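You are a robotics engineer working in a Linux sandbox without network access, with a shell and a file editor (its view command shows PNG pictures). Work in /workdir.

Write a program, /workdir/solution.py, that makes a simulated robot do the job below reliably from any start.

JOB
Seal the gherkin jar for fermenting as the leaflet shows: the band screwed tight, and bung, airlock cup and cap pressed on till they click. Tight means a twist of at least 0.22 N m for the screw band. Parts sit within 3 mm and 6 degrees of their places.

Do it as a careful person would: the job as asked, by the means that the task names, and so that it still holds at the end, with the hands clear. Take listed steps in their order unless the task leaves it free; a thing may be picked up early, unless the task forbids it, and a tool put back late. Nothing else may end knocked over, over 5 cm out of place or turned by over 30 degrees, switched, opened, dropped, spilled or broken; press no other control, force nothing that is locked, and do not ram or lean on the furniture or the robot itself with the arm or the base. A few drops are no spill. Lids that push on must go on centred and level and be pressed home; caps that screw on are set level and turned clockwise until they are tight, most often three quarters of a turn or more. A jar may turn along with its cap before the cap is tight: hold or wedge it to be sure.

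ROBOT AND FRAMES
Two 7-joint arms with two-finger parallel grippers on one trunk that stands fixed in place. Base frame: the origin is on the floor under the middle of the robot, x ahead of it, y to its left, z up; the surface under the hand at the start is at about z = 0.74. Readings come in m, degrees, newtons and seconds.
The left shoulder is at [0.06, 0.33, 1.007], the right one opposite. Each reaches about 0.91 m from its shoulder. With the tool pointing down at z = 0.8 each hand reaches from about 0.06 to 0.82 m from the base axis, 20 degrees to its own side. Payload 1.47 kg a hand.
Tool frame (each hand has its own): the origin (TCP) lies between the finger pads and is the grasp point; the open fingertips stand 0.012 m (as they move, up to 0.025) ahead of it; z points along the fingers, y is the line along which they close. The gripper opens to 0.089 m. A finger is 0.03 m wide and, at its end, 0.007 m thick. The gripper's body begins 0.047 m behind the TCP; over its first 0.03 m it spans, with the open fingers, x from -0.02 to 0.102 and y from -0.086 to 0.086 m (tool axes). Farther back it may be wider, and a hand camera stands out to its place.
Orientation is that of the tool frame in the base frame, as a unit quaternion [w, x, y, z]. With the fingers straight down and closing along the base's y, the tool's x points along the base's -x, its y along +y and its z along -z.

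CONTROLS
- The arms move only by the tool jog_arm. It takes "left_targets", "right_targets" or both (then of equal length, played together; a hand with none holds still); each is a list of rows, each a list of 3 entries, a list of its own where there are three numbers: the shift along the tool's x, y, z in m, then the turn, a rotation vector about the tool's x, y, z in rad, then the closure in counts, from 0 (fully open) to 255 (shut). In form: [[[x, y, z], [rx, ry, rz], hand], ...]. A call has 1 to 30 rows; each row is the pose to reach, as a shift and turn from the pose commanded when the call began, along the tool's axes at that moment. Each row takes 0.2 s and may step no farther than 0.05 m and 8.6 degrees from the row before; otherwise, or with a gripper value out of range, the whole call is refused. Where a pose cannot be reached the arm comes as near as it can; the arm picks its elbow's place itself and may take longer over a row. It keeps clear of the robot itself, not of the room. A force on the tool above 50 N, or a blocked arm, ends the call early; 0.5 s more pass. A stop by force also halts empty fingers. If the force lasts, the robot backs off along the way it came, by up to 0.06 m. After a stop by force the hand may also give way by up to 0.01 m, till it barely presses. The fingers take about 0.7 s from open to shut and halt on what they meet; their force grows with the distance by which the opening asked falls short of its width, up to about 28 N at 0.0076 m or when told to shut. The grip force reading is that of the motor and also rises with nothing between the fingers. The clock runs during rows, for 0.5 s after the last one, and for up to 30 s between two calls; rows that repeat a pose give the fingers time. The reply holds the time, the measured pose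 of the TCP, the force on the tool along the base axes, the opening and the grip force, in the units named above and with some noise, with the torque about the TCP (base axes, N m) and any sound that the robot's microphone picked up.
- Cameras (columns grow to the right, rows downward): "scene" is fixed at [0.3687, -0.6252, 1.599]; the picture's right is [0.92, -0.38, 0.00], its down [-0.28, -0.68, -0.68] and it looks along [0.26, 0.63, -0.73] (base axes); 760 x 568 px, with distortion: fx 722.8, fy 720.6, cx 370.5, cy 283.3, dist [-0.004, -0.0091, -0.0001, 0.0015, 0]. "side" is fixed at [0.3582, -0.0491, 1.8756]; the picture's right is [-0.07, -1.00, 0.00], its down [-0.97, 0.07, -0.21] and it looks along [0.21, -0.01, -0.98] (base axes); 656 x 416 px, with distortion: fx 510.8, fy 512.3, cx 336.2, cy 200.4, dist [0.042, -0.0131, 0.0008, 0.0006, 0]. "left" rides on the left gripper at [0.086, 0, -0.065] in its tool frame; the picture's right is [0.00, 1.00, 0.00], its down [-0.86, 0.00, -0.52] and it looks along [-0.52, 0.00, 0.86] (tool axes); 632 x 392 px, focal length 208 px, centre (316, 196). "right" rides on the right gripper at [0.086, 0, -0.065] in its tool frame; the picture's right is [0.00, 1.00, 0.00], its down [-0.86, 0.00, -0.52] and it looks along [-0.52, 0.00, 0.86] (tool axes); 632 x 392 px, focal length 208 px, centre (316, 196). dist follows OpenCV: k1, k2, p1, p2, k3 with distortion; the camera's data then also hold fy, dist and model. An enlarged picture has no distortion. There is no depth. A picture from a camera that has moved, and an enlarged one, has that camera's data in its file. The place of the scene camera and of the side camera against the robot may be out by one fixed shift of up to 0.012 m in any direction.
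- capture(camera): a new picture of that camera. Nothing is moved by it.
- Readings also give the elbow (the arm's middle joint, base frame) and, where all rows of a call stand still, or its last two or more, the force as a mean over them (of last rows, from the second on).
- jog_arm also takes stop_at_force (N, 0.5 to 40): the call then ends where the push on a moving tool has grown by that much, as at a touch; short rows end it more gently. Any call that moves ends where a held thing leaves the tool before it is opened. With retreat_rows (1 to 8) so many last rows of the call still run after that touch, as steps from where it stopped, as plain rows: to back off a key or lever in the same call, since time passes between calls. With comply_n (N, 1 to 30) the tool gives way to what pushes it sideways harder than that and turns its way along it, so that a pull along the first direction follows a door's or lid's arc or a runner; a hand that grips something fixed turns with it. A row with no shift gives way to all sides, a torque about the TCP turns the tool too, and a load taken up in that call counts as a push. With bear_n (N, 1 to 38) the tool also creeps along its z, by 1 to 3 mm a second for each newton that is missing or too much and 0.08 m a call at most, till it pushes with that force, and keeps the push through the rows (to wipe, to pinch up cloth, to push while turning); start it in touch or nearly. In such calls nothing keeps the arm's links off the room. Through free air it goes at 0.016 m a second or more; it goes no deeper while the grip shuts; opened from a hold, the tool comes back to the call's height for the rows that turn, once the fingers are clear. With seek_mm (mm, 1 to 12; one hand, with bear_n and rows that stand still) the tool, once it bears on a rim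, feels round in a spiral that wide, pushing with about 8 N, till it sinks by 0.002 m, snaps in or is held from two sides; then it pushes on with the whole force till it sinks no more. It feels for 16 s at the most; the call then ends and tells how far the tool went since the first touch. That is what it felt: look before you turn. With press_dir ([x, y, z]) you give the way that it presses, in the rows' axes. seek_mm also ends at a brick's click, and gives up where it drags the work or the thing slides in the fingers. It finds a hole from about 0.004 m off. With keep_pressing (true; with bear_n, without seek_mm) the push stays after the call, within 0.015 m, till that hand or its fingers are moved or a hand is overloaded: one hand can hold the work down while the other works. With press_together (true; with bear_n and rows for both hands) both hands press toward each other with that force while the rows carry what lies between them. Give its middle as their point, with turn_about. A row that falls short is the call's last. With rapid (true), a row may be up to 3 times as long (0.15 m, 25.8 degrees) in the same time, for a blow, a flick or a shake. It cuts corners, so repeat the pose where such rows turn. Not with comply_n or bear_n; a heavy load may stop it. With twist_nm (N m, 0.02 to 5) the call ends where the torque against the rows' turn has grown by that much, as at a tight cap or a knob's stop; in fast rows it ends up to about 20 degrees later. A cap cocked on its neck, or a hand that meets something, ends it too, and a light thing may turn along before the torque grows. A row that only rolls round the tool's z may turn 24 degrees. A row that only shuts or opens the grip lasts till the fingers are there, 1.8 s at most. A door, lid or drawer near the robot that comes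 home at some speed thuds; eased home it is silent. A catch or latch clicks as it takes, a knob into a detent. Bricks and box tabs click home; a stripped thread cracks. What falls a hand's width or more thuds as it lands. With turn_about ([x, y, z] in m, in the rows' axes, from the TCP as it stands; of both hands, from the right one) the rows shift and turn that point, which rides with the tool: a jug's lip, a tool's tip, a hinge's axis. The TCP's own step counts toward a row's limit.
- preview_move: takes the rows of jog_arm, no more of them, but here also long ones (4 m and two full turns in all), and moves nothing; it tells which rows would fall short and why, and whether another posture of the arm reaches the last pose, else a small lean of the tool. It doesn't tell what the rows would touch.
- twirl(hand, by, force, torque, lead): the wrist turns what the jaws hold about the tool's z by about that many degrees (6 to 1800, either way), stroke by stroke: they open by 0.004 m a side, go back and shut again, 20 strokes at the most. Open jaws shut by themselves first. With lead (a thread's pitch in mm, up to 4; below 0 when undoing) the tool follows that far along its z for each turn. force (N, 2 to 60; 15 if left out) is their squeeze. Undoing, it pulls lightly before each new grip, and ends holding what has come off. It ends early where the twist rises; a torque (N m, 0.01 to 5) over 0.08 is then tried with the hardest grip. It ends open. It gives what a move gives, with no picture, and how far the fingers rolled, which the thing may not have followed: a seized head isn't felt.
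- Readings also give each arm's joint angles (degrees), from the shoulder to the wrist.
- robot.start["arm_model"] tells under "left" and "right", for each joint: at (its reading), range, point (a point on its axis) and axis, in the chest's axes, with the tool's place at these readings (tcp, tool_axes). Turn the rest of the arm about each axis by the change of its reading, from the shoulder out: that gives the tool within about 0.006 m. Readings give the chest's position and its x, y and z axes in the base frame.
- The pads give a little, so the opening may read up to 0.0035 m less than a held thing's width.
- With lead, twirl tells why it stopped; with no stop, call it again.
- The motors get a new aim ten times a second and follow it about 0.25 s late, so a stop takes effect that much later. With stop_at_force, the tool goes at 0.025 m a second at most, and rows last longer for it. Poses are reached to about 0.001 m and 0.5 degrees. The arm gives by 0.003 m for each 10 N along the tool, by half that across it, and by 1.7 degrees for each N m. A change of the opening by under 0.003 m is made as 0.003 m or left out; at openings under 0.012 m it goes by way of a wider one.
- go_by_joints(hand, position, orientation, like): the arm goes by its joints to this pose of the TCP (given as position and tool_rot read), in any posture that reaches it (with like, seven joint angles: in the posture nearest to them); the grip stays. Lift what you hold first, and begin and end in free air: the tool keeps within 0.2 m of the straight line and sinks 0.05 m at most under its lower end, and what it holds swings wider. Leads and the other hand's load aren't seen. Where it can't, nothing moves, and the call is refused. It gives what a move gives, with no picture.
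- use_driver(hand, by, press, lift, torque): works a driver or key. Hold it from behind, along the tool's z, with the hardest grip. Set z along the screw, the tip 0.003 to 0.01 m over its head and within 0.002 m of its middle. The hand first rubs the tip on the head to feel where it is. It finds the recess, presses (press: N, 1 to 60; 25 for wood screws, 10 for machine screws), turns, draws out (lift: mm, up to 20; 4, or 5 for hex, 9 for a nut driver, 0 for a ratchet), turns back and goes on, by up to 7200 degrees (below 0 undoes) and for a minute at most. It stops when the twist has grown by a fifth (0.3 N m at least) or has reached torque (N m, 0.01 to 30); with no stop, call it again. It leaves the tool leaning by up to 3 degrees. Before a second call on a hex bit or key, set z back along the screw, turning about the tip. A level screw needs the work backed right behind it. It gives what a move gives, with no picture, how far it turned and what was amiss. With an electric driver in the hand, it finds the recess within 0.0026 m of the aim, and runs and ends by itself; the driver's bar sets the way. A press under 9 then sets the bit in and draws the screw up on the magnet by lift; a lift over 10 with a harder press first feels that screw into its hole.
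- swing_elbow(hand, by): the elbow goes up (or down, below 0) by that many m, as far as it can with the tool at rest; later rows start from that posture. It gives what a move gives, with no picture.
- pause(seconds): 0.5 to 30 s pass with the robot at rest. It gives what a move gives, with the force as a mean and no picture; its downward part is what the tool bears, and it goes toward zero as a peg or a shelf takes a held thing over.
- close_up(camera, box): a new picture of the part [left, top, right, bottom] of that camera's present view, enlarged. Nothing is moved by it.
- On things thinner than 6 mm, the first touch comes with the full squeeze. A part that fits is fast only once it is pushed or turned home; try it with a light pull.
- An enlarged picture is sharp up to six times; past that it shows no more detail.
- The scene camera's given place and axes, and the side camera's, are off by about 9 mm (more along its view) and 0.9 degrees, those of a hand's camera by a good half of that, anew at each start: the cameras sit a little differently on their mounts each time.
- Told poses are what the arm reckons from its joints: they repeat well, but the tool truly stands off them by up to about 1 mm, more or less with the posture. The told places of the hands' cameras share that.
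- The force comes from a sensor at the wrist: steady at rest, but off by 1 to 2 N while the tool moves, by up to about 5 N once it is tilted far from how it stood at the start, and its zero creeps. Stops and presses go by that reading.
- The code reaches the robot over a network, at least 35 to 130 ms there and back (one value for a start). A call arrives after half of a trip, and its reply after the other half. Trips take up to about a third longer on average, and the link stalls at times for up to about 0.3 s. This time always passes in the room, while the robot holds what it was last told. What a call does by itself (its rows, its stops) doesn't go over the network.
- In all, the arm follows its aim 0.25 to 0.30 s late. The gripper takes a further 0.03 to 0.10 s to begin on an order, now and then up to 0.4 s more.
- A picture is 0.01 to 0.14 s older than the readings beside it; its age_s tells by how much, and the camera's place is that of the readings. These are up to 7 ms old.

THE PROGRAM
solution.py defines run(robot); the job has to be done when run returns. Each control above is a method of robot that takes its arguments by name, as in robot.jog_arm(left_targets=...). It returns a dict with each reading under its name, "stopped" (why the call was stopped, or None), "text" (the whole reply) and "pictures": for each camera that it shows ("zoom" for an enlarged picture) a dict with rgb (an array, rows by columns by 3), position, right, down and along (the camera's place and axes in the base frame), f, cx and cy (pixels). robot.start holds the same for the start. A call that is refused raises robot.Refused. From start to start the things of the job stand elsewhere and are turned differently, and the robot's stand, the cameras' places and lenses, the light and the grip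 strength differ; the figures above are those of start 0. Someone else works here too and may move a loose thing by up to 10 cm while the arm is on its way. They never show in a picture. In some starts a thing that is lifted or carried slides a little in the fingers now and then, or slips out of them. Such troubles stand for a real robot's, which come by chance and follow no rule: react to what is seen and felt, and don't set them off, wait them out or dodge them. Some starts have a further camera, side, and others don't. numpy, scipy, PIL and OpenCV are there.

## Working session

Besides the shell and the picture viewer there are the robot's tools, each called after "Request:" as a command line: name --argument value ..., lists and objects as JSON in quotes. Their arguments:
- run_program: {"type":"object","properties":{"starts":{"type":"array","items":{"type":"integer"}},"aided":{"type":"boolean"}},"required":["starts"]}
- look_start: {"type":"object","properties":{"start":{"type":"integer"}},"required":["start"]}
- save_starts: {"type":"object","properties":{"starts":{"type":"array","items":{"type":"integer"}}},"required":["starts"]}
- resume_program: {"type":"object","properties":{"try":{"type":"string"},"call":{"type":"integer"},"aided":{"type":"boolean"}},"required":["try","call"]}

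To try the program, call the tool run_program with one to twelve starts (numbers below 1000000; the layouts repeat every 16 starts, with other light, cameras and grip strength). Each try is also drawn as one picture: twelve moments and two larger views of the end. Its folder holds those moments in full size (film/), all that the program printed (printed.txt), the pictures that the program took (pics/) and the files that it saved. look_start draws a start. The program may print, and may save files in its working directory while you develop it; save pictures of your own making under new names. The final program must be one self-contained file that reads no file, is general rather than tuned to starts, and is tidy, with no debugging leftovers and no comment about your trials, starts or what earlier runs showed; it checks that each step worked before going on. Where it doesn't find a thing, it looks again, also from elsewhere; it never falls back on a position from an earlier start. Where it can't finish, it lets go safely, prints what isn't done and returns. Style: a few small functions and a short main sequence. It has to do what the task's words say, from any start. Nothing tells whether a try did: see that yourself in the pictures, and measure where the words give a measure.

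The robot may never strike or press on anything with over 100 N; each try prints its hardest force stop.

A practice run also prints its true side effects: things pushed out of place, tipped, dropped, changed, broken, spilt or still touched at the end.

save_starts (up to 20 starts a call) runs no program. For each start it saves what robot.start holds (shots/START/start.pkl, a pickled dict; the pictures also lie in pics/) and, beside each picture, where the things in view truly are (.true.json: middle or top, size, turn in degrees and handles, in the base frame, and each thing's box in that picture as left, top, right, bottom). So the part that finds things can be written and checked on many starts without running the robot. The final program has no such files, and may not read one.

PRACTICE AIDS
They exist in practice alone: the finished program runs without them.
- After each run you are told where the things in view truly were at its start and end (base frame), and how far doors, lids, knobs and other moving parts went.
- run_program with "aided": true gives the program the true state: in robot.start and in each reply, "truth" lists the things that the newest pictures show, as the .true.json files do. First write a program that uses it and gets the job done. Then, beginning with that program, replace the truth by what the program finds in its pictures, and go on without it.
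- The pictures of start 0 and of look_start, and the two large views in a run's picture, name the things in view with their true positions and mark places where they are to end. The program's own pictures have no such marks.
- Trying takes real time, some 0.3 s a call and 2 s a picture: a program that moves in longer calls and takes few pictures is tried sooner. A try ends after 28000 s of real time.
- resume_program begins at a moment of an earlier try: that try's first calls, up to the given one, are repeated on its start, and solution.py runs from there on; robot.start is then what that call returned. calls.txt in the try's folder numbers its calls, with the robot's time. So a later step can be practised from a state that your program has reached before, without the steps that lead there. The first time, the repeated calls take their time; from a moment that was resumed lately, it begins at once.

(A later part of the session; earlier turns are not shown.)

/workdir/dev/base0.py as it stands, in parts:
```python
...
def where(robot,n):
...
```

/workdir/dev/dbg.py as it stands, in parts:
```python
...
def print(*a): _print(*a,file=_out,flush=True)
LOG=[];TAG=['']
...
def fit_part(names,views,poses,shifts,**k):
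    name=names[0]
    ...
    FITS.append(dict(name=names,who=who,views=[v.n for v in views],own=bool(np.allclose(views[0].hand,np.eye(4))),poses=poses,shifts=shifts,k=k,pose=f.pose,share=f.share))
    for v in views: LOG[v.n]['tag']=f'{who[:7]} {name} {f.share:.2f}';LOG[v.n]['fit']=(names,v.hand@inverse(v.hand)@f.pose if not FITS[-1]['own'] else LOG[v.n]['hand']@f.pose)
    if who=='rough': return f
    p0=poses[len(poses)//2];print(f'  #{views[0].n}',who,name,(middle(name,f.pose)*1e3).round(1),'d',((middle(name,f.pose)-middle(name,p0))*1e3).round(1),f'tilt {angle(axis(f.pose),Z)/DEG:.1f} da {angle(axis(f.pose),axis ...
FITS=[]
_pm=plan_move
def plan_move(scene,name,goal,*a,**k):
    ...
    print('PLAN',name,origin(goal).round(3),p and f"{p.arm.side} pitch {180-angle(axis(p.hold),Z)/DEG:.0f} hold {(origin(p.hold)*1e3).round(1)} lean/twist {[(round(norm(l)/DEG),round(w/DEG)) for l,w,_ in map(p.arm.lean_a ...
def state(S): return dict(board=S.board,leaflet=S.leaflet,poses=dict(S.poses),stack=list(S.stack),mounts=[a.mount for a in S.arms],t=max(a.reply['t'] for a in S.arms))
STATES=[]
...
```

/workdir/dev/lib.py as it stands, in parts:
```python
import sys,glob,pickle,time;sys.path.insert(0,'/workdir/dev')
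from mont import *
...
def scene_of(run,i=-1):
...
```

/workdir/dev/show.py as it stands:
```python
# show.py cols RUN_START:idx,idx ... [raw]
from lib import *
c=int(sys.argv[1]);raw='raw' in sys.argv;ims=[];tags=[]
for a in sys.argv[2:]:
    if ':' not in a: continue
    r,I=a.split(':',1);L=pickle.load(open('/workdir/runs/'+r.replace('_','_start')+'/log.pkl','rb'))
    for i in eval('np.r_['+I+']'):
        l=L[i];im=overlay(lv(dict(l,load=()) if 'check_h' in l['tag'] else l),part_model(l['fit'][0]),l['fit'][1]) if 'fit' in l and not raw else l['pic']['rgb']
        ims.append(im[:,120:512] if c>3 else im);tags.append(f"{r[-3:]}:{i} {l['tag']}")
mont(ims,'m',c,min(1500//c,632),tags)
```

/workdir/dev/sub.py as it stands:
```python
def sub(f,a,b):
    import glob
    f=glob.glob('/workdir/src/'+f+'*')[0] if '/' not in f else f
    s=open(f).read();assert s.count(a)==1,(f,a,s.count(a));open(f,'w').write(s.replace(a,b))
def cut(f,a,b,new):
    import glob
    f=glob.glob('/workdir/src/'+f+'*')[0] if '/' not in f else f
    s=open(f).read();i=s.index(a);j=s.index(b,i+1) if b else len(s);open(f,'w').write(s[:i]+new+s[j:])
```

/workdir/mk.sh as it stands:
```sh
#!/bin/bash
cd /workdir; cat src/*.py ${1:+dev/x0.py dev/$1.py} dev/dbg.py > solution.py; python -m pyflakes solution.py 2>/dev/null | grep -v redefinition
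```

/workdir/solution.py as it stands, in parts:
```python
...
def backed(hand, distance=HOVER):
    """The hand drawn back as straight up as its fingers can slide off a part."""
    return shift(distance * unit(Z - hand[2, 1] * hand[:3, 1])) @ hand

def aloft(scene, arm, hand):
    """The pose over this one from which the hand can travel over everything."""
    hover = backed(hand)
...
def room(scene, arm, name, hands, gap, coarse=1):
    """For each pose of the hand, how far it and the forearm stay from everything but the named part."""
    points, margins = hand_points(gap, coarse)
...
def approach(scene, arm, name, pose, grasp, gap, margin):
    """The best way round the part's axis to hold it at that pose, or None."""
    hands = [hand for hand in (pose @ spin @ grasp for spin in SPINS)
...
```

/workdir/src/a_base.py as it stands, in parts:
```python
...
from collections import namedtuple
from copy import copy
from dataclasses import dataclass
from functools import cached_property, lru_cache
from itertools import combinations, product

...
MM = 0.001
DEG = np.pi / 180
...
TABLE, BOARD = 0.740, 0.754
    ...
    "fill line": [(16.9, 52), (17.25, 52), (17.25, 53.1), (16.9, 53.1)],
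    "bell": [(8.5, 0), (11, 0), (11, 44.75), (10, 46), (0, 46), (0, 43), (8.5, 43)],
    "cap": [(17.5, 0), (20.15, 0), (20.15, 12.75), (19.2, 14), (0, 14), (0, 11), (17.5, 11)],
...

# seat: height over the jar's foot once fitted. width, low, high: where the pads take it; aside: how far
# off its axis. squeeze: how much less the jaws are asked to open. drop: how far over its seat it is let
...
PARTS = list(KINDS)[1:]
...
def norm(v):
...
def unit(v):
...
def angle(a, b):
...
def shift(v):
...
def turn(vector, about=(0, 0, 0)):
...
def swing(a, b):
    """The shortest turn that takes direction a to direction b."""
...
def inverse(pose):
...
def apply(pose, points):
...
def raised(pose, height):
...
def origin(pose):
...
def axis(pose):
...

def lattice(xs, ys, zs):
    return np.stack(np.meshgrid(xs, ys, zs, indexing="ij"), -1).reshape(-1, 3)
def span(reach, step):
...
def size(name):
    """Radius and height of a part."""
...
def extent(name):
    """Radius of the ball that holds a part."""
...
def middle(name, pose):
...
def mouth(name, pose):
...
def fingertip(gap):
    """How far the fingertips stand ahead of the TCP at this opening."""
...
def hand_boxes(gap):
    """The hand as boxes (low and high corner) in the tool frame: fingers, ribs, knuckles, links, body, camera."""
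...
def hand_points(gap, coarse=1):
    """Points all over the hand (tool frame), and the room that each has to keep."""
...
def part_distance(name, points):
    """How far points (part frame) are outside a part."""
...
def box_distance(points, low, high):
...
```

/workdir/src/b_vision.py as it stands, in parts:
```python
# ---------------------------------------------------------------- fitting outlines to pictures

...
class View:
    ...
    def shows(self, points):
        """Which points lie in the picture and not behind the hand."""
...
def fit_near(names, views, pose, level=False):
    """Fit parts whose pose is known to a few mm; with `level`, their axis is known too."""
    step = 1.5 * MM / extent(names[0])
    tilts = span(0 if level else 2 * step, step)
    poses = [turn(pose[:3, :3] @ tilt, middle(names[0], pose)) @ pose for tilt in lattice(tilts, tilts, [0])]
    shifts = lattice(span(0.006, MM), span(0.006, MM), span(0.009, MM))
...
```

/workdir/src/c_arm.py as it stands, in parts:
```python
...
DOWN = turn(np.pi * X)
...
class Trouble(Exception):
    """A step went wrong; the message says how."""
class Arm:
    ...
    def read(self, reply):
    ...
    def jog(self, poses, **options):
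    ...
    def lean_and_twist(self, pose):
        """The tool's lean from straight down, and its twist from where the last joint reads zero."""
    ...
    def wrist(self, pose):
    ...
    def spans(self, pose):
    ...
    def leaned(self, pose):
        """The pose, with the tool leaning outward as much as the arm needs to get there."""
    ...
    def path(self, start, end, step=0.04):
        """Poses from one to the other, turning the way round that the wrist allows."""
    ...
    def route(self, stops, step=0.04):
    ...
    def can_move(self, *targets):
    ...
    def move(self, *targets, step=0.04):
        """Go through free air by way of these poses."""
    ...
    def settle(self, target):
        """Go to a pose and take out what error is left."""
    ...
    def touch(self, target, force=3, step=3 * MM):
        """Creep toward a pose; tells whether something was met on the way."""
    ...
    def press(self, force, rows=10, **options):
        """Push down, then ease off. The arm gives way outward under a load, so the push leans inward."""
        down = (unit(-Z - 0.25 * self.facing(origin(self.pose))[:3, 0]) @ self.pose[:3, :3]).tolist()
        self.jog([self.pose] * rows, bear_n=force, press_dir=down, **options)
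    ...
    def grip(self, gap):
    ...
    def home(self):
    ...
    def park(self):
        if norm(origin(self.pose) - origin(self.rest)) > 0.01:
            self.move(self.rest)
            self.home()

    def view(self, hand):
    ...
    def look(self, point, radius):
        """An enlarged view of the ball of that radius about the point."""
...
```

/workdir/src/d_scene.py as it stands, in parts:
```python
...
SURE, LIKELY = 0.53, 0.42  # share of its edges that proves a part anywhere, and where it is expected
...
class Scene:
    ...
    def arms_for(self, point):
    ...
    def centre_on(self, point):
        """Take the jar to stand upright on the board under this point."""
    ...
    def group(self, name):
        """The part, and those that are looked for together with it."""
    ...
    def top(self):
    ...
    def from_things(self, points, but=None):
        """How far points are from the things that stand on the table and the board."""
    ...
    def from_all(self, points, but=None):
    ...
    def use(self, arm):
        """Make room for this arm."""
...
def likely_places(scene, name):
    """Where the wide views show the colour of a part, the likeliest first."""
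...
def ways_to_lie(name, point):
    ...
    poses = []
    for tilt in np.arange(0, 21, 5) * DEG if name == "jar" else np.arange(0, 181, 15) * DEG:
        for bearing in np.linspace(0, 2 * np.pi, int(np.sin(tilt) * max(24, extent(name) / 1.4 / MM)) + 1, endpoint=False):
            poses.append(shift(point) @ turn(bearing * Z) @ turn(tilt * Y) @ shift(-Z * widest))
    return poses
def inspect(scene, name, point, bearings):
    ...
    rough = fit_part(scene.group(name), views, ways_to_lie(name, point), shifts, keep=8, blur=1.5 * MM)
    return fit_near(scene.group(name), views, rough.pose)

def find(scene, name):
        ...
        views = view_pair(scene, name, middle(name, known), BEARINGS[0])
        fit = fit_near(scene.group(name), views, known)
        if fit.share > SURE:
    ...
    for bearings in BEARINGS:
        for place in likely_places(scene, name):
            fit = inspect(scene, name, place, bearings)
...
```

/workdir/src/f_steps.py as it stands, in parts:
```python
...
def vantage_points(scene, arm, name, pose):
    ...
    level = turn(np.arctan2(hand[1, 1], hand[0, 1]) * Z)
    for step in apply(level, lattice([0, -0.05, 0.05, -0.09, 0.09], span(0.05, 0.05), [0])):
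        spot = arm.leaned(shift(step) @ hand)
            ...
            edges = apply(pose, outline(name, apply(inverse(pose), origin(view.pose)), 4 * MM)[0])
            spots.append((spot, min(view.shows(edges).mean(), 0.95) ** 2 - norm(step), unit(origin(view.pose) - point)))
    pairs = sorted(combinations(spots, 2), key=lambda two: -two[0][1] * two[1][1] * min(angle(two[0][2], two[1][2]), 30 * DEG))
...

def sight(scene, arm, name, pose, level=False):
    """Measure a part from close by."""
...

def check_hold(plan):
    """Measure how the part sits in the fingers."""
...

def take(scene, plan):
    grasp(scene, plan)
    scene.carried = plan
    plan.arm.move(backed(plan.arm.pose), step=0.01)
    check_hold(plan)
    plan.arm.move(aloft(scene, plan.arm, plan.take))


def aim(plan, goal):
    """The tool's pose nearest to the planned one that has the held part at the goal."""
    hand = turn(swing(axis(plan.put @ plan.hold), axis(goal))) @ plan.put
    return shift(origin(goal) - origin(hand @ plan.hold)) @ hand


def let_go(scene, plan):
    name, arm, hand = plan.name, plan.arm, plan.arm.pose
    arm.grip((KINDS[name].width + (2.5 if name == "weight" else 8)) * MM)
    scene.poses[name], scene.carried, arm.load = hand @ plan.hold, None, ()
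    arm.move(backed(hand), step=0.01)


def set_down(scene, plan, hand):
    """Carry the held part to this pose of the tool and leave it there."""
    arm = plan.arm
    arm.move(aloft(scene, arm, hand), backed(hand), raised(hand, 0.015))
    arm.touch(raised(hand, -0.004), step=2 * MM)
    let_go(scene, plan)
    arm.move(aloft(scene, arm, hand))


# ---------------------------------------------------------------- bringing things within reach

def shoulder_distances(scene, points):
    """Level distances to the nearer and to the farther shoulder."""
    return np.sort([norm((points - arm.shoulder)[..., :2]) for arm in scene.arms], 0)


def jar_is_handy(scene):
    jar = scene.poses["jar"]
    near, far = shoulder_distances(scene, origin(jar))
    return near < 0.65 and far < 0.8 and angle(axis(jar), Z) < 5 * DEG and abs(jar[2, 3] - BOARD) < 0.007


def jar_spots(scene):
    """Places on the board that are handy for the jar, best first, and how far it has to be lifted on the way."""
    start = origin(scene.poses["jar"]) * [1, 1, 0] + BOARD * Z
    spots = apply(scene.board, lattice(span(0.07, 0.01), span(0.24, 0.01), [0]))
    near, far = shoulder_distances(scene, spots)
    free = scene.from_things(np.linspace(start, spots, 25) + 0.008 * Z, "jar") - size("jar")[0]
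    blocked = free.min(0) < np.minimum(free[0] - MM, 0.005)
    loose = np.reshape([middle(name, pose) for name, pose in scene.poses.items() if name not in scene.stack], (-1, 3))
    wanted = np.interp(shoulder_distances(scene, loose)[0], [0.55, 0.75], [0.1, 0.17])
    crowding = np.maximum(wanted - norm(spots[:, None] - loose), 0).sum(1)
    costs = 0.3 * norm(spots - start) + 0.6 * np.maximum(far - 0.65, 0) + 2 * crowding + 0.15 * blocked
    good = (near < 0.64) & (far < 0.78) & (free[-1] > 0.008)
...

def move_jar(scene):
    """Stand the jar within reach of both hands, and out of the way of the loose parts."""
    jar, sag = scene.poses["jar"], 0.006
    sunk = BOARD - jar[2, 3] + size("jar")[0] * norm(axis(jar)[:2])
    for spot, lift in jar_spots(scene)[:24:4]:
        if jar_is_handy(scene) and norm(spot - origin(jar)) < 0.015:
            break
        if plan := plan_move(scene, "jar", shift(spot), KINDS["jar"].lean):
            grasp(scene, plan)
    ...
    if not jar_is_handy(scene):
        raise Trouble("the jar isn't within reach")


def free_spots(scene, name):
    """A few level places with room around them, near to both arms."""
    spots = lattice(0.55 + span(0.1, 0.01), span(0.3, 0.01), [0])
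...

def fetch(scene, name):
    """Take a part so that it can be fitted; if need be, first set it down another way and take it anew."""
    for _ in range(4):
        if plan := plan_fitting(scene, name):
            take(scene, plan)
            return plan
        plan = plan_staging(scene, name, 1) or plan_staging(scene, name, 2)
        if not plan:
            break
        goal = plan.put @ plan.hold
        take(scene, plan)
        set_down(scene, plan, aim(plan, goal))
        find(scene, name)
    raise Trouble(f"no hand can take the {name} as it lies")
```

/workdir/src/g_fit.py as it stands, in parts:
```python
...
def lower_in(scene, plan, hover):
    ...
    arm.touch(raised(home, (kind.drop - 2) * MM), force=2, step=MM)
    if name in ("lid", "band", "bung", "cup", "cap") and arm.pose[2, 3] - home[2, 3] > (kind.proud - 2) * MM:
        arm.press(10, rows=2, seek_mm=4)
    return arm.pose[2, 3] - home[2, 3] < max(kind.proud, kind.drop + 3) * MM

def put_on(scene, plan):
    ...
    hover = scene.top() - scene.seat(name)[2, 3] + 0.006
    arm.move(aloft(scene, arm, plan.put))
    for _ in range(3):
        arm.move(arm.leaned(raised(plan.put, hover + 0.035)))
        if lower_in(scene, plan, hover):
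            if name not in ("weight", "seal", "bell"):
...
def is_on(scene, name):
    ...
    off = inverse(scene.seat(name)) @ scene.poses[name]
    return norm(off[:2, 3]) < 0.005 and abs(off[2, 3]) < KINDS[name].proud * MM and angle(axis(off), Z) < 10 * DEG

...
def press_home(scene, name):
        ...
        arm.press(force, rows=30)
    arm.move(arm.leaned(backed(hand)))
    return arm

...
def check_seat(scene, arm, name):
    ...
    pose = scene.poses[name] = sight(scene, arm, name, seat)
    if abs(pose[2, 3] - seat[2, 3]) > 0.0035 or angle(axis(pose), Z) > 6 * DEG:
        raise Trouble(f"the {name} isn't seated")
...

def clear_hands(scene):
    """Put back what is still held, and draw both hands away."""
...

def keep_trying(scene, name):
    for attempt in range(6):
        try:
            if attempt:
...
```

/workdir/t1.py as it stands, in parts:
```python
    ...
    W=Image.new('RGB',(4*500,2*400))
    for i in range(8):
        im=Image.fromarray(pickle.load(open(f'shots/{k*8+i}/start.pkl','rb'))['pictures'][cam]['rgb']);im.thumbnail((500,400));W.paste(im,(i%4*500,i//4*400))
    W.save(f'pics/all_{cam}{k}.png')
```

```bash
cd /workdir && cp -r src /tmp/src_027 && python - <<'E'
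import sys;sys.path.insert(0,'dev')
from sub import *
sub('a_','"bell": [(8.5, 0), (11, 0), (11, 44.75), (10, 46), (0, 46), (0, 43), (8.5, 43)]','"bell": [(9.4, 0), (11, 0), (11, 44.75), (10, 46), (0, 46), (0, 43), (8.4, 43), (8.4, 1)]')
cut('a_','# seat: height over','PARTS =','''# Where the pads can take a part from above, and from below: its width there, the lowest and the highest
# place, and how far off its axis, in mm.
GRIPS = {
    "jar": [(57, 125, 150, 0)],
    "weight": [(14, 15, 22, 0), (38.9, 1, 10, 0)],
    "seal": [(9.5, 6, 10, 21.2), (5, 0, 6, 19)],
    "lid": [(24, 9, 20, 0), (33.6, 0, 6, 0)],
    "band": [(59.6, 4, 18, 0), (59.6, 0, 14, 0)],
    "bung": [(23, 10, 20, 0), (14.2, 0, 10, 0)],
    "cup": [(33.7, 30, 80, 0), (14, 16, 28, 0)],
    "bell": [(22, 10, 45, 0), (22, 0, 30, 0)],
    "cap": [(40.3, 0, 13, 0), (40.3, 0, 13, 0)],
}

# seat: height over the jar's foot once fitted. squeeze: how much less than its width the jaws are asked to
# open. drop: how far over its seat it is let go. proud: how far over its seat it may stand before it is
# pressed or screwed home. All in mm. lean: the most that the tool may lean while fitting it, in degrees.
Kind = namedtuple("Kind", "seat squeeze drop proud lean")
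KINDS = {
    "jar": Kind(0, 20, 0, 0, 90),
    "weight": Kind(124, 9, 0, 4, 0),
    "seal": Kind(143, 6, 4.5, 10, 40),
    "lid": Kind(147, 9, 0, 4, 20),
    "band": Kind(140, 9, 0, 10, 0),
    "bung": Kind(157, 7, 0, 9, 30),
    "cup": Kind(161, 9, 0, 10, 100),
    "bell": Kind(192, 9, 15, 4, 45),
    "cap": Kind(232, 9, 0, 8, 30),
}
''')
sub('a_','from dataclasses import dataclass','from dataclasses import dataclass, replace')
sub('a_','from itertools import combinations, product','from itertools import combinations, islice, product')
sub('a_','''def lattice(''','''def tilt(pose):
    """Degrees between a pose's axis and straight up."""
    return angle(axis(pose), Z) / DEG


def lattice(''')
sub('b_','''    poses = [turn(pose[:3, :3] @ tilt, middle(names[0], pose)) @ pose for tilt in lattice(tilts, tilts, [0])]''','''    poses = [turn(pose[:3, :3] @ tip, middle(names[0], pose)) @ pose for tip in lattice(tips, tips, [0])]''')
sub('b_','    tilts = span(','    tips = span(')
s=open('src/b_vision.py').read().rstrip()+'''


def right_way_round(name, views, fit):
    """This fit of a loose part, or the one end over end if that is clearly better."""
    def merit(fit):
        # The bell's two ends have the same outline, so a visible end counts as open only on good evidence.
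        underside_shows = max(unit(middle(name, fit.pose) - origin(view.pose)) @ axis(fit.pose) for view in views) > 0.4
        return max(fit.score, 0) / (1.45 if name == "bell" and underside_shows else 1)

    if name == "jar":
        return fit
    other = fit_near([name], views, turn(np.pi * fit.pose[:3, 0], middle(name, fit.pose)) @ fit.pose)
    return other if merit(other) > 1.13 * merit(fit) else fit


'''
open('src/b_vision.py','w').write(s)
sub('d_','''    for tilt in np.arange(0, 21, 5) * DEG if name == "jar" else np.arange(0, 181, 15) * DEG:
        for bearing in np.linspace(0, 2 * np.pi, int(np.sin(tilt) *''','''    for tip in np.arange(0, 21, 5) * DEG if name == "jar" else np.arange(0, 181, 15) * DEG:
        for bearing in np.linspace(0, 2 * np.pi, int(np.sin(tip) *''')
sub('d_','turn(tilt * Y)','turn(tip * Y)')
sub('d_','    return fit_near(scene.group(name), views, rough.pose)','    return right_way_round(name, views, fit_near(scene.group(name), views, rough.pose))')
sub('d_','        fit = fit_near(scene.group(name), views, known)','        fit = right_way_round(name, views, fit_near(scene.group(name), views, known))')
sub('d_','''        for place in likely_places(scene, name):''','''        for place in likely_places(scene, name) + ([] if name == "jar" else [middle(name, scene.seat(name))]):''')
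sub('c_','-Z - 0.25 *','-Z - 0.13 *')
E
cat > src/e_plan.py <<'E'
# ---------------------------------------------------------------- choosing a grasp

HOVER = 0.045
SPINS = [turn(spin * Z) for spin in np.arange(0, 360, 10) * DEG]

# pitch: degrees between the tool and the part's axis. hand: the tool's pose in the part's frame.
Grasp = namedtuple("Grasp", "cost pitch hand width")


@dataclass
class Plan:
    name: str
    arm: Arm
    width: float  # of the part, between the pads
    hold: np.ndarray  # the part's pose in the tool frame
    take: np.ndarray  # the tool's pose where it takes the part
    put: np.ndarray  # the tool's pose where it leaves it


def open_gap(width):
    return width + 0.011


@lru_cache(None)
def grasps(name):
    """All ways to pinch a part, with a finger's end or with its corner."""
    found, radius = [], size(name)[0]
    for from_below, (width, low, high, aside) in enumerate(np.multiply(GRIPS[name], MM)):
        line, tip = lattice([0], [0], np.arange(low, high, MM / 4)), fingertip(width)
        end = shift(Z * low) @ DOWN if from_below else shift(Z * high)
        depths = [depth * MM for depth in (5, 6.5, 8, 9.5, 12, 14, 17, 20, 24, 30, 40) if (depth - 9) * MM < high - low]
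        for pitch in range(0, 91 if from_below else 121, 10):
            reaches = {*(np.interp(pitch, [0, 15, 45, 90], [-15.5, -8, most - 9, most]) * MM for most in (4.5, 9)),
                       min(radius - 2.5 * MM, 15.5 * MM) - 31 * MM * max(np.cos(pitch * DEG), 0)}
            for reach, depth, camera_side in product(reaches, depths, (0, np.pi) if pitch or aside else (0,)):
                corner = end @ shift([reach, aside, -depth]) @ DOWN @ turn(pitch * DEG * Y)
                hand = corner @ shift([15.5 * MM, 0, -tip]) @ turn(camera_side * Z)
                x, _, z = apply(inverse(hand), line).T
                held = (abs(x) < 14.5 * MM) & (z < tip - 1.3 * MM) & (z > tip - 37 * MM)
                if held.sum() >= 14 and part_distance(name, apply(hand, hand_points(open_gap(width))[0])).min() > 0.9 * MM:
                    cost = 3 * max(16 - held.sum() / 4, 0) + (abs(x[held].mean()) + depth / 10) / MM + bool(camera_side) * pitch
                    found.append(Grasp(cost, 180 - pitch if from_below else pitch, hand, width))
    return found


def backed(hand, distance=HOVER):
    """The hand drawn back as straight up as its fingers can slide off a part."""
    return shift(distance * unit(Z - hand[2, 1] * hand[:3, 1])) @ hand


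def aloft(scene, arm, hand):
    """The pose over this one from which the hand can travel over everything."""
    hover = backed(hand)
    return arm.leaned(raised(hover, max(scene.top() + 0.1 - hover[2, 3], 0)))


def room(scene, arm, name, hands, gap, coarse=1):
    """For each pose of the hand, how far it and the forearm stay from everything but the named part."""
    points, margins = hand_points(gap, coarse)
    wrists = np.array([arm.wrist(hand) for hand in hands])[:, None]
    forearms = wrists + unit(arm.shoulder - wrists) * np.array([[-0.06], [0], [0.06], [0.12]])
    points = np.concatenate([[apply(hand, np.r_[points, [-0.2 * Z]]) for hand in hands], forearms], 1)
    return (scene.from_all(points, name) - np.r_[margins, 0.055, [0.07] * 4]).min(1)


def approach(scene, arm, name, pose, grasp, gap, margin):
    """The best way round the part's axis to hold it at that pose, or None."""
    hands = [hand for hand in (pose @ spin @ grasp for spin in SPINS)
             if axis(hand)[2] < 0.2 and abs(hand[2, 1]) < 0.8 and hand[1, 3] * arm.sign > -0.25
             and abs(arm.lean_and_twist(hand)[1]) < 140 * DEG and arm.spans(backed(hand))]
    if not hands:
        return None
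    hands = np.array(hands)[room(scene, arm, name, hands, gap, coarse=5) > margin]
    costs = [abs(arm.lean_and_twist(hand)[1]) + 4 * angle(axis(hand), -Z) + 10 * max(norm(arm.wrist(hand) - arm.shoulder), 0.55)
             - 200 * min(scene.from_things(apply(hand, hand_points(gap, 5)[0]), name).min(), 0.02) for hand in hands]
    for hand in hands[np.argsort(costs)]:
        way = [hand, *arm.route([hand, backed(hand), aloft(scene, arm, hand)], step=0.02)]
        if arm.spans(way[-1]) and all(room(scene, arm, name, [step], gap)[0] > margin for step in way):
            return hand
    return None


def ways_to_hold(scene, name, pose, arms, pitches):
    """Plans, the easiest first, to take a part at a pose by a grasp whose pitch is in a range, and near its first end."""
    def effort(grasp):
        return grasp.cost + 3 * max(abs(grasp.pitch - tilt(pose)) - 35, 0) + abs(grasp.pitch - pitches[0])

    usable = [grasp for grasp in grasps(name) if abs(grasp.pitch - tilt(pose)) < (95 if name == "jar" else 65)
              and min(pitches) <= grasp.pitch <= max(pitches)]
    for grasp, arm in product(sorted(usable, key=effort), arms):
        hand = approach(scene, arm, name, pose, grasp.hand, open_gap(grasp.width), 1.4 * MM)
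        if hand is not None:
            yield Plan(name, arm, grasp.width, inverse(grasp.hand), hand, hand)


def in_reach(scene, plan):
    arm = plan.arm
    scene.use(arm)
    return arm.can_move(aloft(scene, arm, plan.take), plan.take, arm.leaned(raised(plan.put, HOVER)), plan.put)


def plan_move(scene, name, goals, pitches, drop=0):
    """Find an arm and a grasp that take a part from where it lies to one of the goals, or None."""
    if not goals:
        return None
    for plan in ways_to_hold(scene, name, scene.poses[name], scene.arms_for(origin(goals[0])), pitches):
        for goal in goals:
            put = approach(scene, plan.arm, name, raised(goal, drop), inverse(plan.hold), plan.width, 0.5 * MM)
            if put is not None and in_reach(scene, replace(plan, put=put)):
                return replace(plan, put=raised(put, -drop))
    return None


def plan_fitting(scene, name):
    return plan_move(scene, name, [scene.seat(name)], (0, KINDS[name].lean), KINDS[name].drop * MM)


def shoulder_distances(scene, points):
    """Level distances to the nearer and to the farther shoulder."""
    return np.sort([norm((points - arm.shoulder)[..., :2]) for arm in scene.arms], 0)


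def free_spots(scene, name):
    """A few level places with room around them, near to both arms."""
    spots = lattice(0.55 + span(0.1, 0.01), span(0.3, 0.01), [0])
    edge = box_distance(apply(inverse(scene.board), spots), (-0.13, -0.3, -9), (0.13, 0.3, 9))
    spots[:, 2] = np.where(edge < 0, BOARD, TABLE)
    free = np.minimum(scene.from_things(spots + 0.01 * Z, name) - 0.015, abs(edge)) - extent(name)
    from_jar = norm((spots - origin(scene.poses["jar"]))[:, :2])
    costs = np.maximum(shoulder_distances(scene, spots)[1], 0.6) - 2 * np.minimum(free, 0.03) - 2 * np.minimum(from_jar, 0.17)
    chosen = []
    for k in np.argsort(costs):
        if free[k] > 0.003 and all(norm(spots[k] - spot) > 0.07 for spot in chosen):
            chosen.append(spots[k])
    return chosen[:3]


def resting_poses(scene, name, tip):
    """Poses of a part on free spots: upright (tip 0), lying with its top away from the robot (90) or upside down (180)."""
    radius, height = size(name)
    rest = shift((radius if tip == 90 else height / 2) * Z) @ turn(tip * DEG * Y) @ shift(-height / 2 * Z)
    bearings = (0, 45, -45, 90, -90) if tip == 90 else (0,)
    return [shift(spot) @ turn(bearing * DEG * Z) @ rest for spot, bearing in product(free_spots(scene, name), bearings)]


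def plan_staging(scene, name, tip):
    return plan_move(scene, name, resting_poses(scene, name, tip), (tip, tip - 70, tip + 70))


def hands_apart(first, second):
    """Whether the second plan's open hand can come up to the part that the first holds out."""
    points = apply(inverse(first.put) @ second.take, hand_points(open_gap(second.width))[0])
    return min(box_distance(points, *box).min() for box in (*hand_boxes(first.width), *hand_boxes(open_gap(first.width)))) > 2.5 * MM


def meeting(scene, first, second):
    """The two plans, changed so that the hands meet in front of the robot, or None."""
    giver, taker = first.arm, second.arm
    for x, lean, bearing, roll in product((0.44, 0.39), (90, 60), (90, 65), (60, 0)):
        hand = (shift([x, 0, TABLE + 0.125]) @ turn(-taker.sign * bearing * DEG * Z) @ DOWN
                @ turn(lean * DEG * Y) @ turn(-taker.sign * roll * DEG * Z))
        if room(scene, taker, first.name, [hand, hand @ shift(-0.07 * Z)], 0.08, 2).min() < 0.01:
            continue
        offers = [hand @ second.hold @ spin @ inverse(first.hold) for spin in SPINS]
        for offer in sorted(offers, key=lambda offer: -offer[:3, 0] @ [1, 0, 0.4])[:18]:
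            plans = replace(first, put=offer), replace(second, take=hand)
            if (axis(offer)[2] < 0.1 and axis(offer)[0] > -0.2 and hands_apart(*plans)
                    and room(scene, giver, first.name, [offer, offer @ shift(-0.07 * Z)], 0.08, 2).min() > 0.01
                    and all(in_reach(scene, plan) for plan in plans)):
                return plans
    return None


def plan_passing(scene, name):
    """Plans for one hand to take a part from below and for the other to take it over and fit it, or None."""
    drop, seat = KINDS[name].drop * MM, scene.seat(name)
    fitting = sorted((grasp for grasp in grasps(name) if grasp.pitch <= KINDS[name].lean), key=lambda grasp: grasp.cost + grasp.pitch)
    pose = scene.poses[name]
    for first in islice(ways_to_hold(scene, name, pose, scene.arms_for(origin(pose)), (180, 90)), 12):
        taker, = set(scene.arms) - {first.arm}
        for grasp in fitting[:12]:
            put = approach(scene, taker, name, raised(seat, drop), grasp.hand, grasp.width, 0.5 * MM)
            if put is not None and (plans := meeting(scene, first, Plan(name, taker, grasp.width, inverse(grasp.hand), put, raised(put, -drop)))):
                return plans
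    return None


E
python - <<'E'
import sys;sys.path.insert(0,'/workdir/dev')
from sub import *
sub('f_','lattice([0, -0.05, 0.05, -0.09, 0.09], span(0.05, 0.05), [0])','lattice(span(0.09, 0.045), span(0.09, 0.045), [0])')
sub('f_','min(view.shows(edges).mean(), 0.95) ** 2 - norm(step)','min(view.shows(edges).mean(), 0.95) ** 2 * (1 - 1.5 * norm(step))')
cut('f_','def sight(','def check_hold(','''def sight(scene, arm, name, pose, level=False, loose=False):
    """Measure a part from close by."""
    hand, views = arm.pose, []
    for spot in vantage_points(scene, arm, name, pose):
        arm.move(hand, spot)
        views.append(arm.look(middle(name, pose), extent(name) + 0.01))
    arm.move(hand)
    fit = fit_near(scene.group(name), views, pose, level)
    if loose:
        fit = right_way_round(name, views, fit)
    if fit.share < LIKELY:
        raise Trouble(f"the {name} isn't where it should be")
    return fit.pose


def close_on(plan):
    if plan.arm.touch(plan.take):
        raise Trouble(f"the fingers met something on their way to the {plan.name}")
    plan.arm.grip(plan.width - KINDS[plan.name].squeeze * MM)


def grasp(scene, plan):
    """Look at the part from close by, and close the fingers on it."""
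    name, arm, pose = plan.name, plan.arm, plan.take @ plan.hold
    scene.use(arm)
    arm.grip(open_gap(plan.width))
    arm.move(aloft(scene, arm, plan.take), backed(plan.take))
    seen = scene.poses[name] = sight(scene, arm, name, pose, loose=True)
    tip = swing(axis(pose), axis(seen))
    if norm(tip) > 12 * DEG:
        raise Trouble(f"the {name} lies otherwise than it seemed")
    plan.take = shift(middle(name, seen) - middle(name, pose)) @ turn(tip, middle(name, pose)) @ plan.take
    arm.settle(backed(plan.take, 0.03))
    close_on(plan)


''')
cut('f_','def take(','def aim(','''def take(scene, plan):
    grasp(scene, plan)
    scene.carried = plan
    plan.arm.move(backed(plan.arm.pose, 0.035), step=0.01)
    check_hold(plan)


def carry(scene, plan, goal):
    """Take the held part to a pose of the tool, no higher over things than it has to be."""
    arm, way, levels = plan.arm, plan.arm.path(plan.arm.pose, goal, 0.02), np.arange(0.78, 1.2, 0.01)
    floors = []
    for pose in way:
        hands = [raised(pose, level - pose[2, 3]) for level in levels]
        load = np.array([apply(hand, lattice(*np.linspace(*arm.load[0], 4).T)) for hand in hands])
        free = np.minimum(room(scene, arm, plan.name, hands, plan.width, 3), scene.from_all(load, plan.name).min(1))
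        floors.append(levels[free < 0.02].max(initial=0.78) + 0.01)
    heights = ndimage.maximum_filter1d([arm.pose[2, 3], *floors], 3)
    arm.move(*(arm.leaned(raised(pose, height - pose[2, 3])) for pose, height in zip([arm.pose, *way], heights)), goal)


''')
cut('f_','def let_go(','# -------','''def let_go(scene, plan):
    name, arm, hand = plan.name, plan.arm, plan.arm.pose
    arm.grip(plan.width + (2.5 if name in ("weight", "bell") else 8) * MM)
    scene.poses[name], scene.carried, arm.load = hand @ plan.hold, None, ()
    arm.move(backed(hand), step=0.01)


def set_down(scene, plan, goal):
    """Carry the held part to a pose on the table and leave it there."""
    arm = plan.arm
    carry(scene, plan, raised(aim(plan, goal), 0.03))
    check_hold(plan)
    hand = aim(plan, goal)
    arm.move(raised(hand, 0.015))
    arm.touch(raised(hand, -0.004), step=MM)
    let_go(scene, plan)
    arm.move(aloft(scene, arm, hand))


def pass_over(scene, first, second):
    """Take a part with one hand and give it to the other."""
    giver, taker, back = first.arm, second.arm, shift(-0.07 * Z)
    take(scene, first)
    carry(scene, first, first.put)
    check_hold(first)
    giver.settle(aim(first, second.take @ second.hold))
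    taker.grip(open_gap(second.width))
    taker.move(raised(second.take @ back, 0.15), second.take @ back)
    try:
        taker.settle(second.take @ shift(-0.03 * Z))
        close_on(second)
    except Trouble:
        taker.move(second.take @ back)
        raise
    giver.grip(open_gap(first.width))
    scene.carried, giver.load = second, ()
    giver.move(giver.pose @ back, raised(giver.pose @ back, 0.15), step=0.02)
    giver.park()
    check_hold(second)


''')
cut('f_','def shoulder_distances(','def jar_is_handy','')
sub('f_','angle(axis(jar), Z) < 5 * DEG','tilt(jar) < 5')
sub('f_','def jar_spots(scene):','def jar_spots(scene, hemmed):')
cut('f_','    loose = np.reshape','    costs = 0.3','''    crowding = 0
    for name in scene.poses.keys() - scene.stack:
        point = middle(name, scene.poses[name])
        wanted = 0.3 if name == hemmed else np.interp(shoulder_distances(scene, point)[0], [0.55, 0.75], [0.1, 0.17])
        crowding += np.maximum(wanted - norm(spots - point), 0)
''')
sub('f_','''def move_jar(scene):
    """Stand the jar within reach of both hands, and out of the way of the loose parts."""''','''def move_jar(scene, hemmed=None):
    """Stand the jar within reach of both hands, out of the way of the loose parts and far from one that it hems in."""''')
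sub('f_','jar_spots(scene)[:24:4]','jar_spots(scene, hemmed)[:24:4]')
sub('f_','plan_move(scene, "jar", shift(spot), KINDS["jar"].lean)','plan_move(scene, "jar", [shift(spot)], (80, 90) if "cup" in scene.stack else (0, 60))')
cut('f_','def free_spots(',None,'''def fetch(scene, name):
    """Get a part into a hand so that it can be fitted; if need be, by way of the other hand or a better spot."""
    for _ in range(4):
        tip = 90 * round(tilt(scene.poses[name]) / 90)
        if plan := plan_fitting(scene, name):
            take(scene, plan)
            return plan
        if tip and name != "cup" and (plans := plan_passing(scene, name)):
            pass_over(scene, *plans)
            return plans[1]
        if plan := (name != "cup" and plan_staging(scene, name, 0)) or (tip and plan_staging(scene, name, tip)):
            goal = plan.put @ plan.hold
            take(scene, plan)
            set_down(scene, plan, goal)
        else:
            move_jar(scene, hemmed=name)
        find(scene, name)
    raise Trouble(f"no hand can take the {name} as it lies")


''')
sub('f_','''        raise Trouble("the jar isn't within reach")
''','''        raise Trouble("the jar isn't within reach")
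    scene.centre_on(mouth("jar", scene.poses["jar"]))
''')
sub('g_','''    if name in ("lid", "band", "bung", "cup", "cap") and arm.pose[2, 3] - home[2, 3] > (kind.proud - 2) * MM:
        arm.press(10, rows=2, seek_mm=4)
''','''    for options in ({"rows": 8}, {"rows": 2, "seek_mm": 3}):
        if name not in ("weight", "seal", "bell") and arm.pose[2, 3] - home[2, 3] > (kind.proud - 1) * MM:
            arm.press(10, **options)
''')
sub('g_','''    arm.move(aloft(scene, arm, plan.put))
    for _ in range(3):
        arm.move(arm.leaned(raised(plan.put, hover + 0.035)))
''','''    for _ in range(3):
        carry(scene, plan, arm.leaned(raised(aim(plan, scene.seat(name)), hover + 0.035)))
''')
sub('g_','''    arm.move(arm.leaned(backed(hand)))
    return arm''','''    arm.jog([raised(arm.pose, 0.02)] * 4)
    arm.move(arm.leaned(backed(hand)))
    return arm''')
sub('g_','angle(axis(off), Z) < 10 * DEG','tilt(off) < 10')
sub('g_','angle(axis(pose), Z) > 6 * DEG','tilt(pose) > 6')
cut('g_','def clear_hands(','def keep_trying','''def put_away(scene, plan):
    """Set a held part down on a free spot, else where it was taken."""
    for goal in [*resting_poses(scene, plan.name, 90 if plan.name == "cup" else 0), plan.take @ plan.hold]:
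        put = approach(scene, plan.arm, plan.name, goal, inverse(plan.hold), plan.width, 0)
        if put is not None:
            break
    set_down(scene, replace(plan, put=plan.take if put is None else put), goal)


def clear_hands(scene):
    """Put away what is still held, and draw both hands back."""
    if plan := scene.carried:
        with suppress(Trouble):
            check_hold(plan)
            put_away(scene, plan)
    scene.carried = None
    for arm in scene.arms:
        arm.load = ()
        with suppress(Trouble):
            arm.grip(arm.gap + 0.004)
            if arm.pose[2, 3] < scene.top() + 0.07:
                arm.move(arm.leaned(backed(arm.pose)), aloft(scene, arm, arm.pose), step=0.02)
    for arm in scene.arms:
        with suppress(Trouble):
            arm.park()


''')
sub('a_','from copy import copy','from contextlib import suppress\nfrom copy import copy')
sub('g_','range(6):\n        try:','range(8):\n        try:')
sub('c_','''            self.move(self.rest)
            self.home()''','''            with suppress(Trouble):
                self.move(self.rest)
            self.home()''')
cut('dev/dbg.py','_pm=plan_move','def state(','''_pm=plan_move;_pp=plan_passing
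def pd(p): return p and f"{p.arm.side} pitch {180-angle(axis(p.hold),Z)/DEG:.0f} w {p.width*1e3:.0f} hold {(origin(p.hold)*1e3).round(1)} to {origin(p.put@p.hold).round(2)} lean/twist {[(round(norm(l)/DEG),round(w/DEG)) for l,w,_ in map(p.arm.lean_and_twist,(p.take,p.put))]}"
def plan_move(scene,name,goals,*a,**k):
    t=time.process_time();p=_pm(scene,name,goals,*a,**k);print('PLAN',name,a,pd(p),f'{time.process_time()-t:.1f}s');return p
def plan_passing(scene,name):
    t=time.process_time();p=_pp(scene,name);print('PASS',name,p and '\\n     '.join(map(pd,p)),f'{time.process_time()-t:.1f}s');return p
''')
sub('dev/dbg.py',"    if who=='rough': return f","    if who in('rough','right_way_round'): return f")
sub('dev/dbg.py',"    for v in views: LOG[v.n]['tag']","    for v in views*(who!='right_way_round'): LOG[v.n]['tag']")
open('/workdir/dev/dbg.py','a').write('''_rw=right_way_round
def right_way_round(n,V,f):
    g=_rw(n,V,f)
    if g is not f: print('  flipped',n,round(f.score),round(g.score),f'{g.share:.2f}')
    return g
''')
E
cat > dev/b2.py <<'E'
from lib import *
from multiprocessing import Pool
def d(p): return f"{p.arm.side[0]}{180-angle(axis(p.hold),Z)/DEG:.0f}w{p.width*1e3:.0f}:"+'>'.join('%.0f/%.0f'%(norm(p.arm.lean_and_twist(h)[0])/DEG,p.arm.lean_and_twist(h)[1]/DEG) for h in(p.take,p.put))
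def mj(S,h=None):
    j=S.poses['jar']
    for spot,lift in jar_spots(S,h)[:24:4]:
        if jar_is_handy(S) and norm(spot-origin(j))<.015: S.centre_on(origin(j));return 'stay'
        p=plan_move(S,'jar',[shift(spot)],(80,90) if 'cup' in S.stack else (0,60))
        if p: S.centre_on(spot);return f'jar {d(p)} {norm(spot-origin(j))*100:.0f}cm {lift}'
    return 'jarFAIL'
def sim(S,n):
    s=n+' '
    for _ in range(4):
        tip=90*round(tilt(S.poses[n])/90)
        if p:=plan_fitting(S,n): return s+d(p)
        if tip and n!='cup' and (p:=plan_passing(S,n)): return s+'PASS '+' '.join(map(d,p))
        if p:=(n!='cup' and plan_staging(S,n,0)) or (tip and plan_staging(S,n,tip)): s+=d(p)+' + ';S.poses[n]=p.put@p.hold
        else:
            s+=mj(S,n)+' + '
            if s.endswith(('stay + ','FAIL + ')): break
    return s+'FAIL'
def job(r):
    S=scene_of(r,0);t=time.time()
    if len(S.poses)<9: return ''
    o=[mj(S)]
    for n in PARTS:
        s=sim(S,n);S.stack.append(n)
        if '+' in s or 'PASS' in s or n=='cup': o.append(s)
    return f"{r[-2:]} {time.time()-t:.0f}s "+'; '.join(o)
if __name__=='__main__':
  for s in Pool(2).imap(job,sys.argv[1:] or [f'027_{s}' for s in range(48,61) if s!=57]+['025_41','025_42','016_13','016_14']): print(s)
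E
./mk.sh; time python dev/b2.py
```

```text
48 8s jar l0w57:1/-3>0/-3 7cm 0.004; cup l80w34:22/-44>80/-3
49 5s jar r0w57:0/-1>0/3 9cm 0.004; cup r70w34:22/-56>70/4
50 7s jar l0w57:0/-4>0/-2 15cm 0.004; cup r80w34:22/123>80/-5
51 4s jar l40w57:26/3>40/-3 20cm 0.004; cup r80w34:14/55>80/4
52 5s jar l0w57:0/-4>0/2 9cm 0.004; cup l100w34:14/20>100/3
53 4s jar r0w57:1/-4>0/4 4cm 0.004; cup l60w34:30/-112>60/-3
54 6s jar l0w57:2/-4>0/-1 8cm 0.004; band l10w60:10/-4>10/1 + l0w60:0/1>0/-1; cup r70w34:22/-95>70/-5
55 19s jar l0w57:0/-5>0/-4 3cm 0.004; weight r0w14:1/2>0/1 + l0w14:0/1>0/-4; lid jar l0w57:0/-4>0/-0 17cm 0.004 + stay + FAIL; cup r60w34:30/111>60/3; bell r180w22:0/2>0/-4 + l180w22:0/5>0/5 + l180w22:0/5>0/5 + l180w22:0/5>0/5 + FAIL
56 19s jar l10w57:10/5>10/0 22cm 0.004; cup l100w34:22/15>100/0; bell r180w22:0/-4>0/-2 + l180w22:0/-2>0/-2 + l180w22:0/-2>0/-2 + l180w22:0/-2>0/-2 + FAIL
58 9s jar r0w57:0/-1>0/5 16cm 0.055; weight l0w14:1/-2>0/-2 + r0w14:0/-2>0/5; band l10w60:19/29>10/-2 + r0w60:0/-2>0/5; cup jar r0w57:0/5>0/-2 4cm 0.004 + stay + FAIL
59 13s jar l0w57:0/-2>0/3 10cm 0.004; cup r70w34:22/-103>70/1; bell r60w22:31/82>60/9 + l0w22:0/-1>0/3
60 12s jar r0w57:0/3>0/-4 8cm 0.004; band l20w60:20/4>20/-2 + r0w60:0/-2>0/-4; cup r60w34:30/-99>60/-4; bell r90w22:11/98>0/-41 + l60w22:30/38>60/9 + r0w22:0/-2>0/-4
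41 8s jar r10w57:10/3>10/-0 7cm 0.004; lid r60w24:32/-7>60/-10 + r0w24:0/0>0/-0; band l40w60:16/1>40/-3 + r0w60:0/0>0/-0; bung PASS r180w14:0/-5>90/-16 l0w23:90/11>0/2; cup l70w34:22/-112>70/2
42 8s jarFAIL; weight l0w14:0/-2>0/1 + r0w14:0/1>0/-1; lid l10w24:10/3>10/-2 + r0w24:0/-1>0/-1; band l0w60:22/62>0/-2 + r0w60:0/-2>0/-1; cup l120w34:35/32>30/38 + r60w34:30/-39>60/-1
13 11s jar l0w57:0/-4>0/1 7cm 0.004; cup l50w34:39/35>50/90
14 5s jar r0w57:0/1>0/3 5cm 0.004; cup r100w34:15/96>100/3
real	1m12.149s
user	2m21.325s
sys	0m0.081s
```

```bash
cd /workdir && cat > /tmp/v.py <<'E'
import sys;sys.path.insert(0,'/workdir/dev')
from b2 import *
for r in ('025_42','027_58'):
    S=scene_of(r,0);print({k:((middle(k,p)*1e3).round(),round(tilt(p))) for k,p in S.poses.items() if k in('jar','cup')},axis(S.poses['cup']),origin(S.leaflet),origin(S.board))
    print([(s.round(2),l) for s,l in jar_spots(S,None)[:24:4]])
S=scene_of('027_58',-1);P=S.poses['cup'];print(middle('cup',P),axis(P))
for g in grasps('cup'):
  for a in S.arms:
    H=[h for h in (P@s@g.hand for s in SPINS) if axis(h)[2]<.2 and abs(h[2,1])<.8 and a.spans(backed(h))]
    if H:
        r=room(S,a,'cup',H,open_gap(g.width),2)
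        if r.max()>0.0005: h=H[r.argmax()];print(a.side[0],g.pitch,g.width,round(r.max()*1e3,1),[round(norm(np.atleast_1d(x))/DEG) for x in a.lean_and_twist(h)[:2]],end='; ')
E
python /tmp/v.py; python dev/show.py 2 027_58:9,12,100,101
```

```text
{'jar': (array([ 691., -211.,  827.]), 0), 'cup': (array([861.,  79., 757.]), 91)} [ 0.9859  0.1668 -0.0147] [ 0.9481 -0.2926  0.874 ] [ 0.7082 -0.0366  0.754 ]
[]
{'jar': (array([ 689., -211.,  829.]), 0), 'cup': (array([858.,  80., 760.]), 93)} [ 0.9895  0.1343 -0.0541] [ 0.9327 -0.136   0.874 ] [ 0.7057 -0.0362  0.754 ]
[(array([ 0.64, -0.06,  0.75]), 0.055)]
[0.8583 0.0803 0.7603] [ 0.989   0.1363 -0.0571]
```

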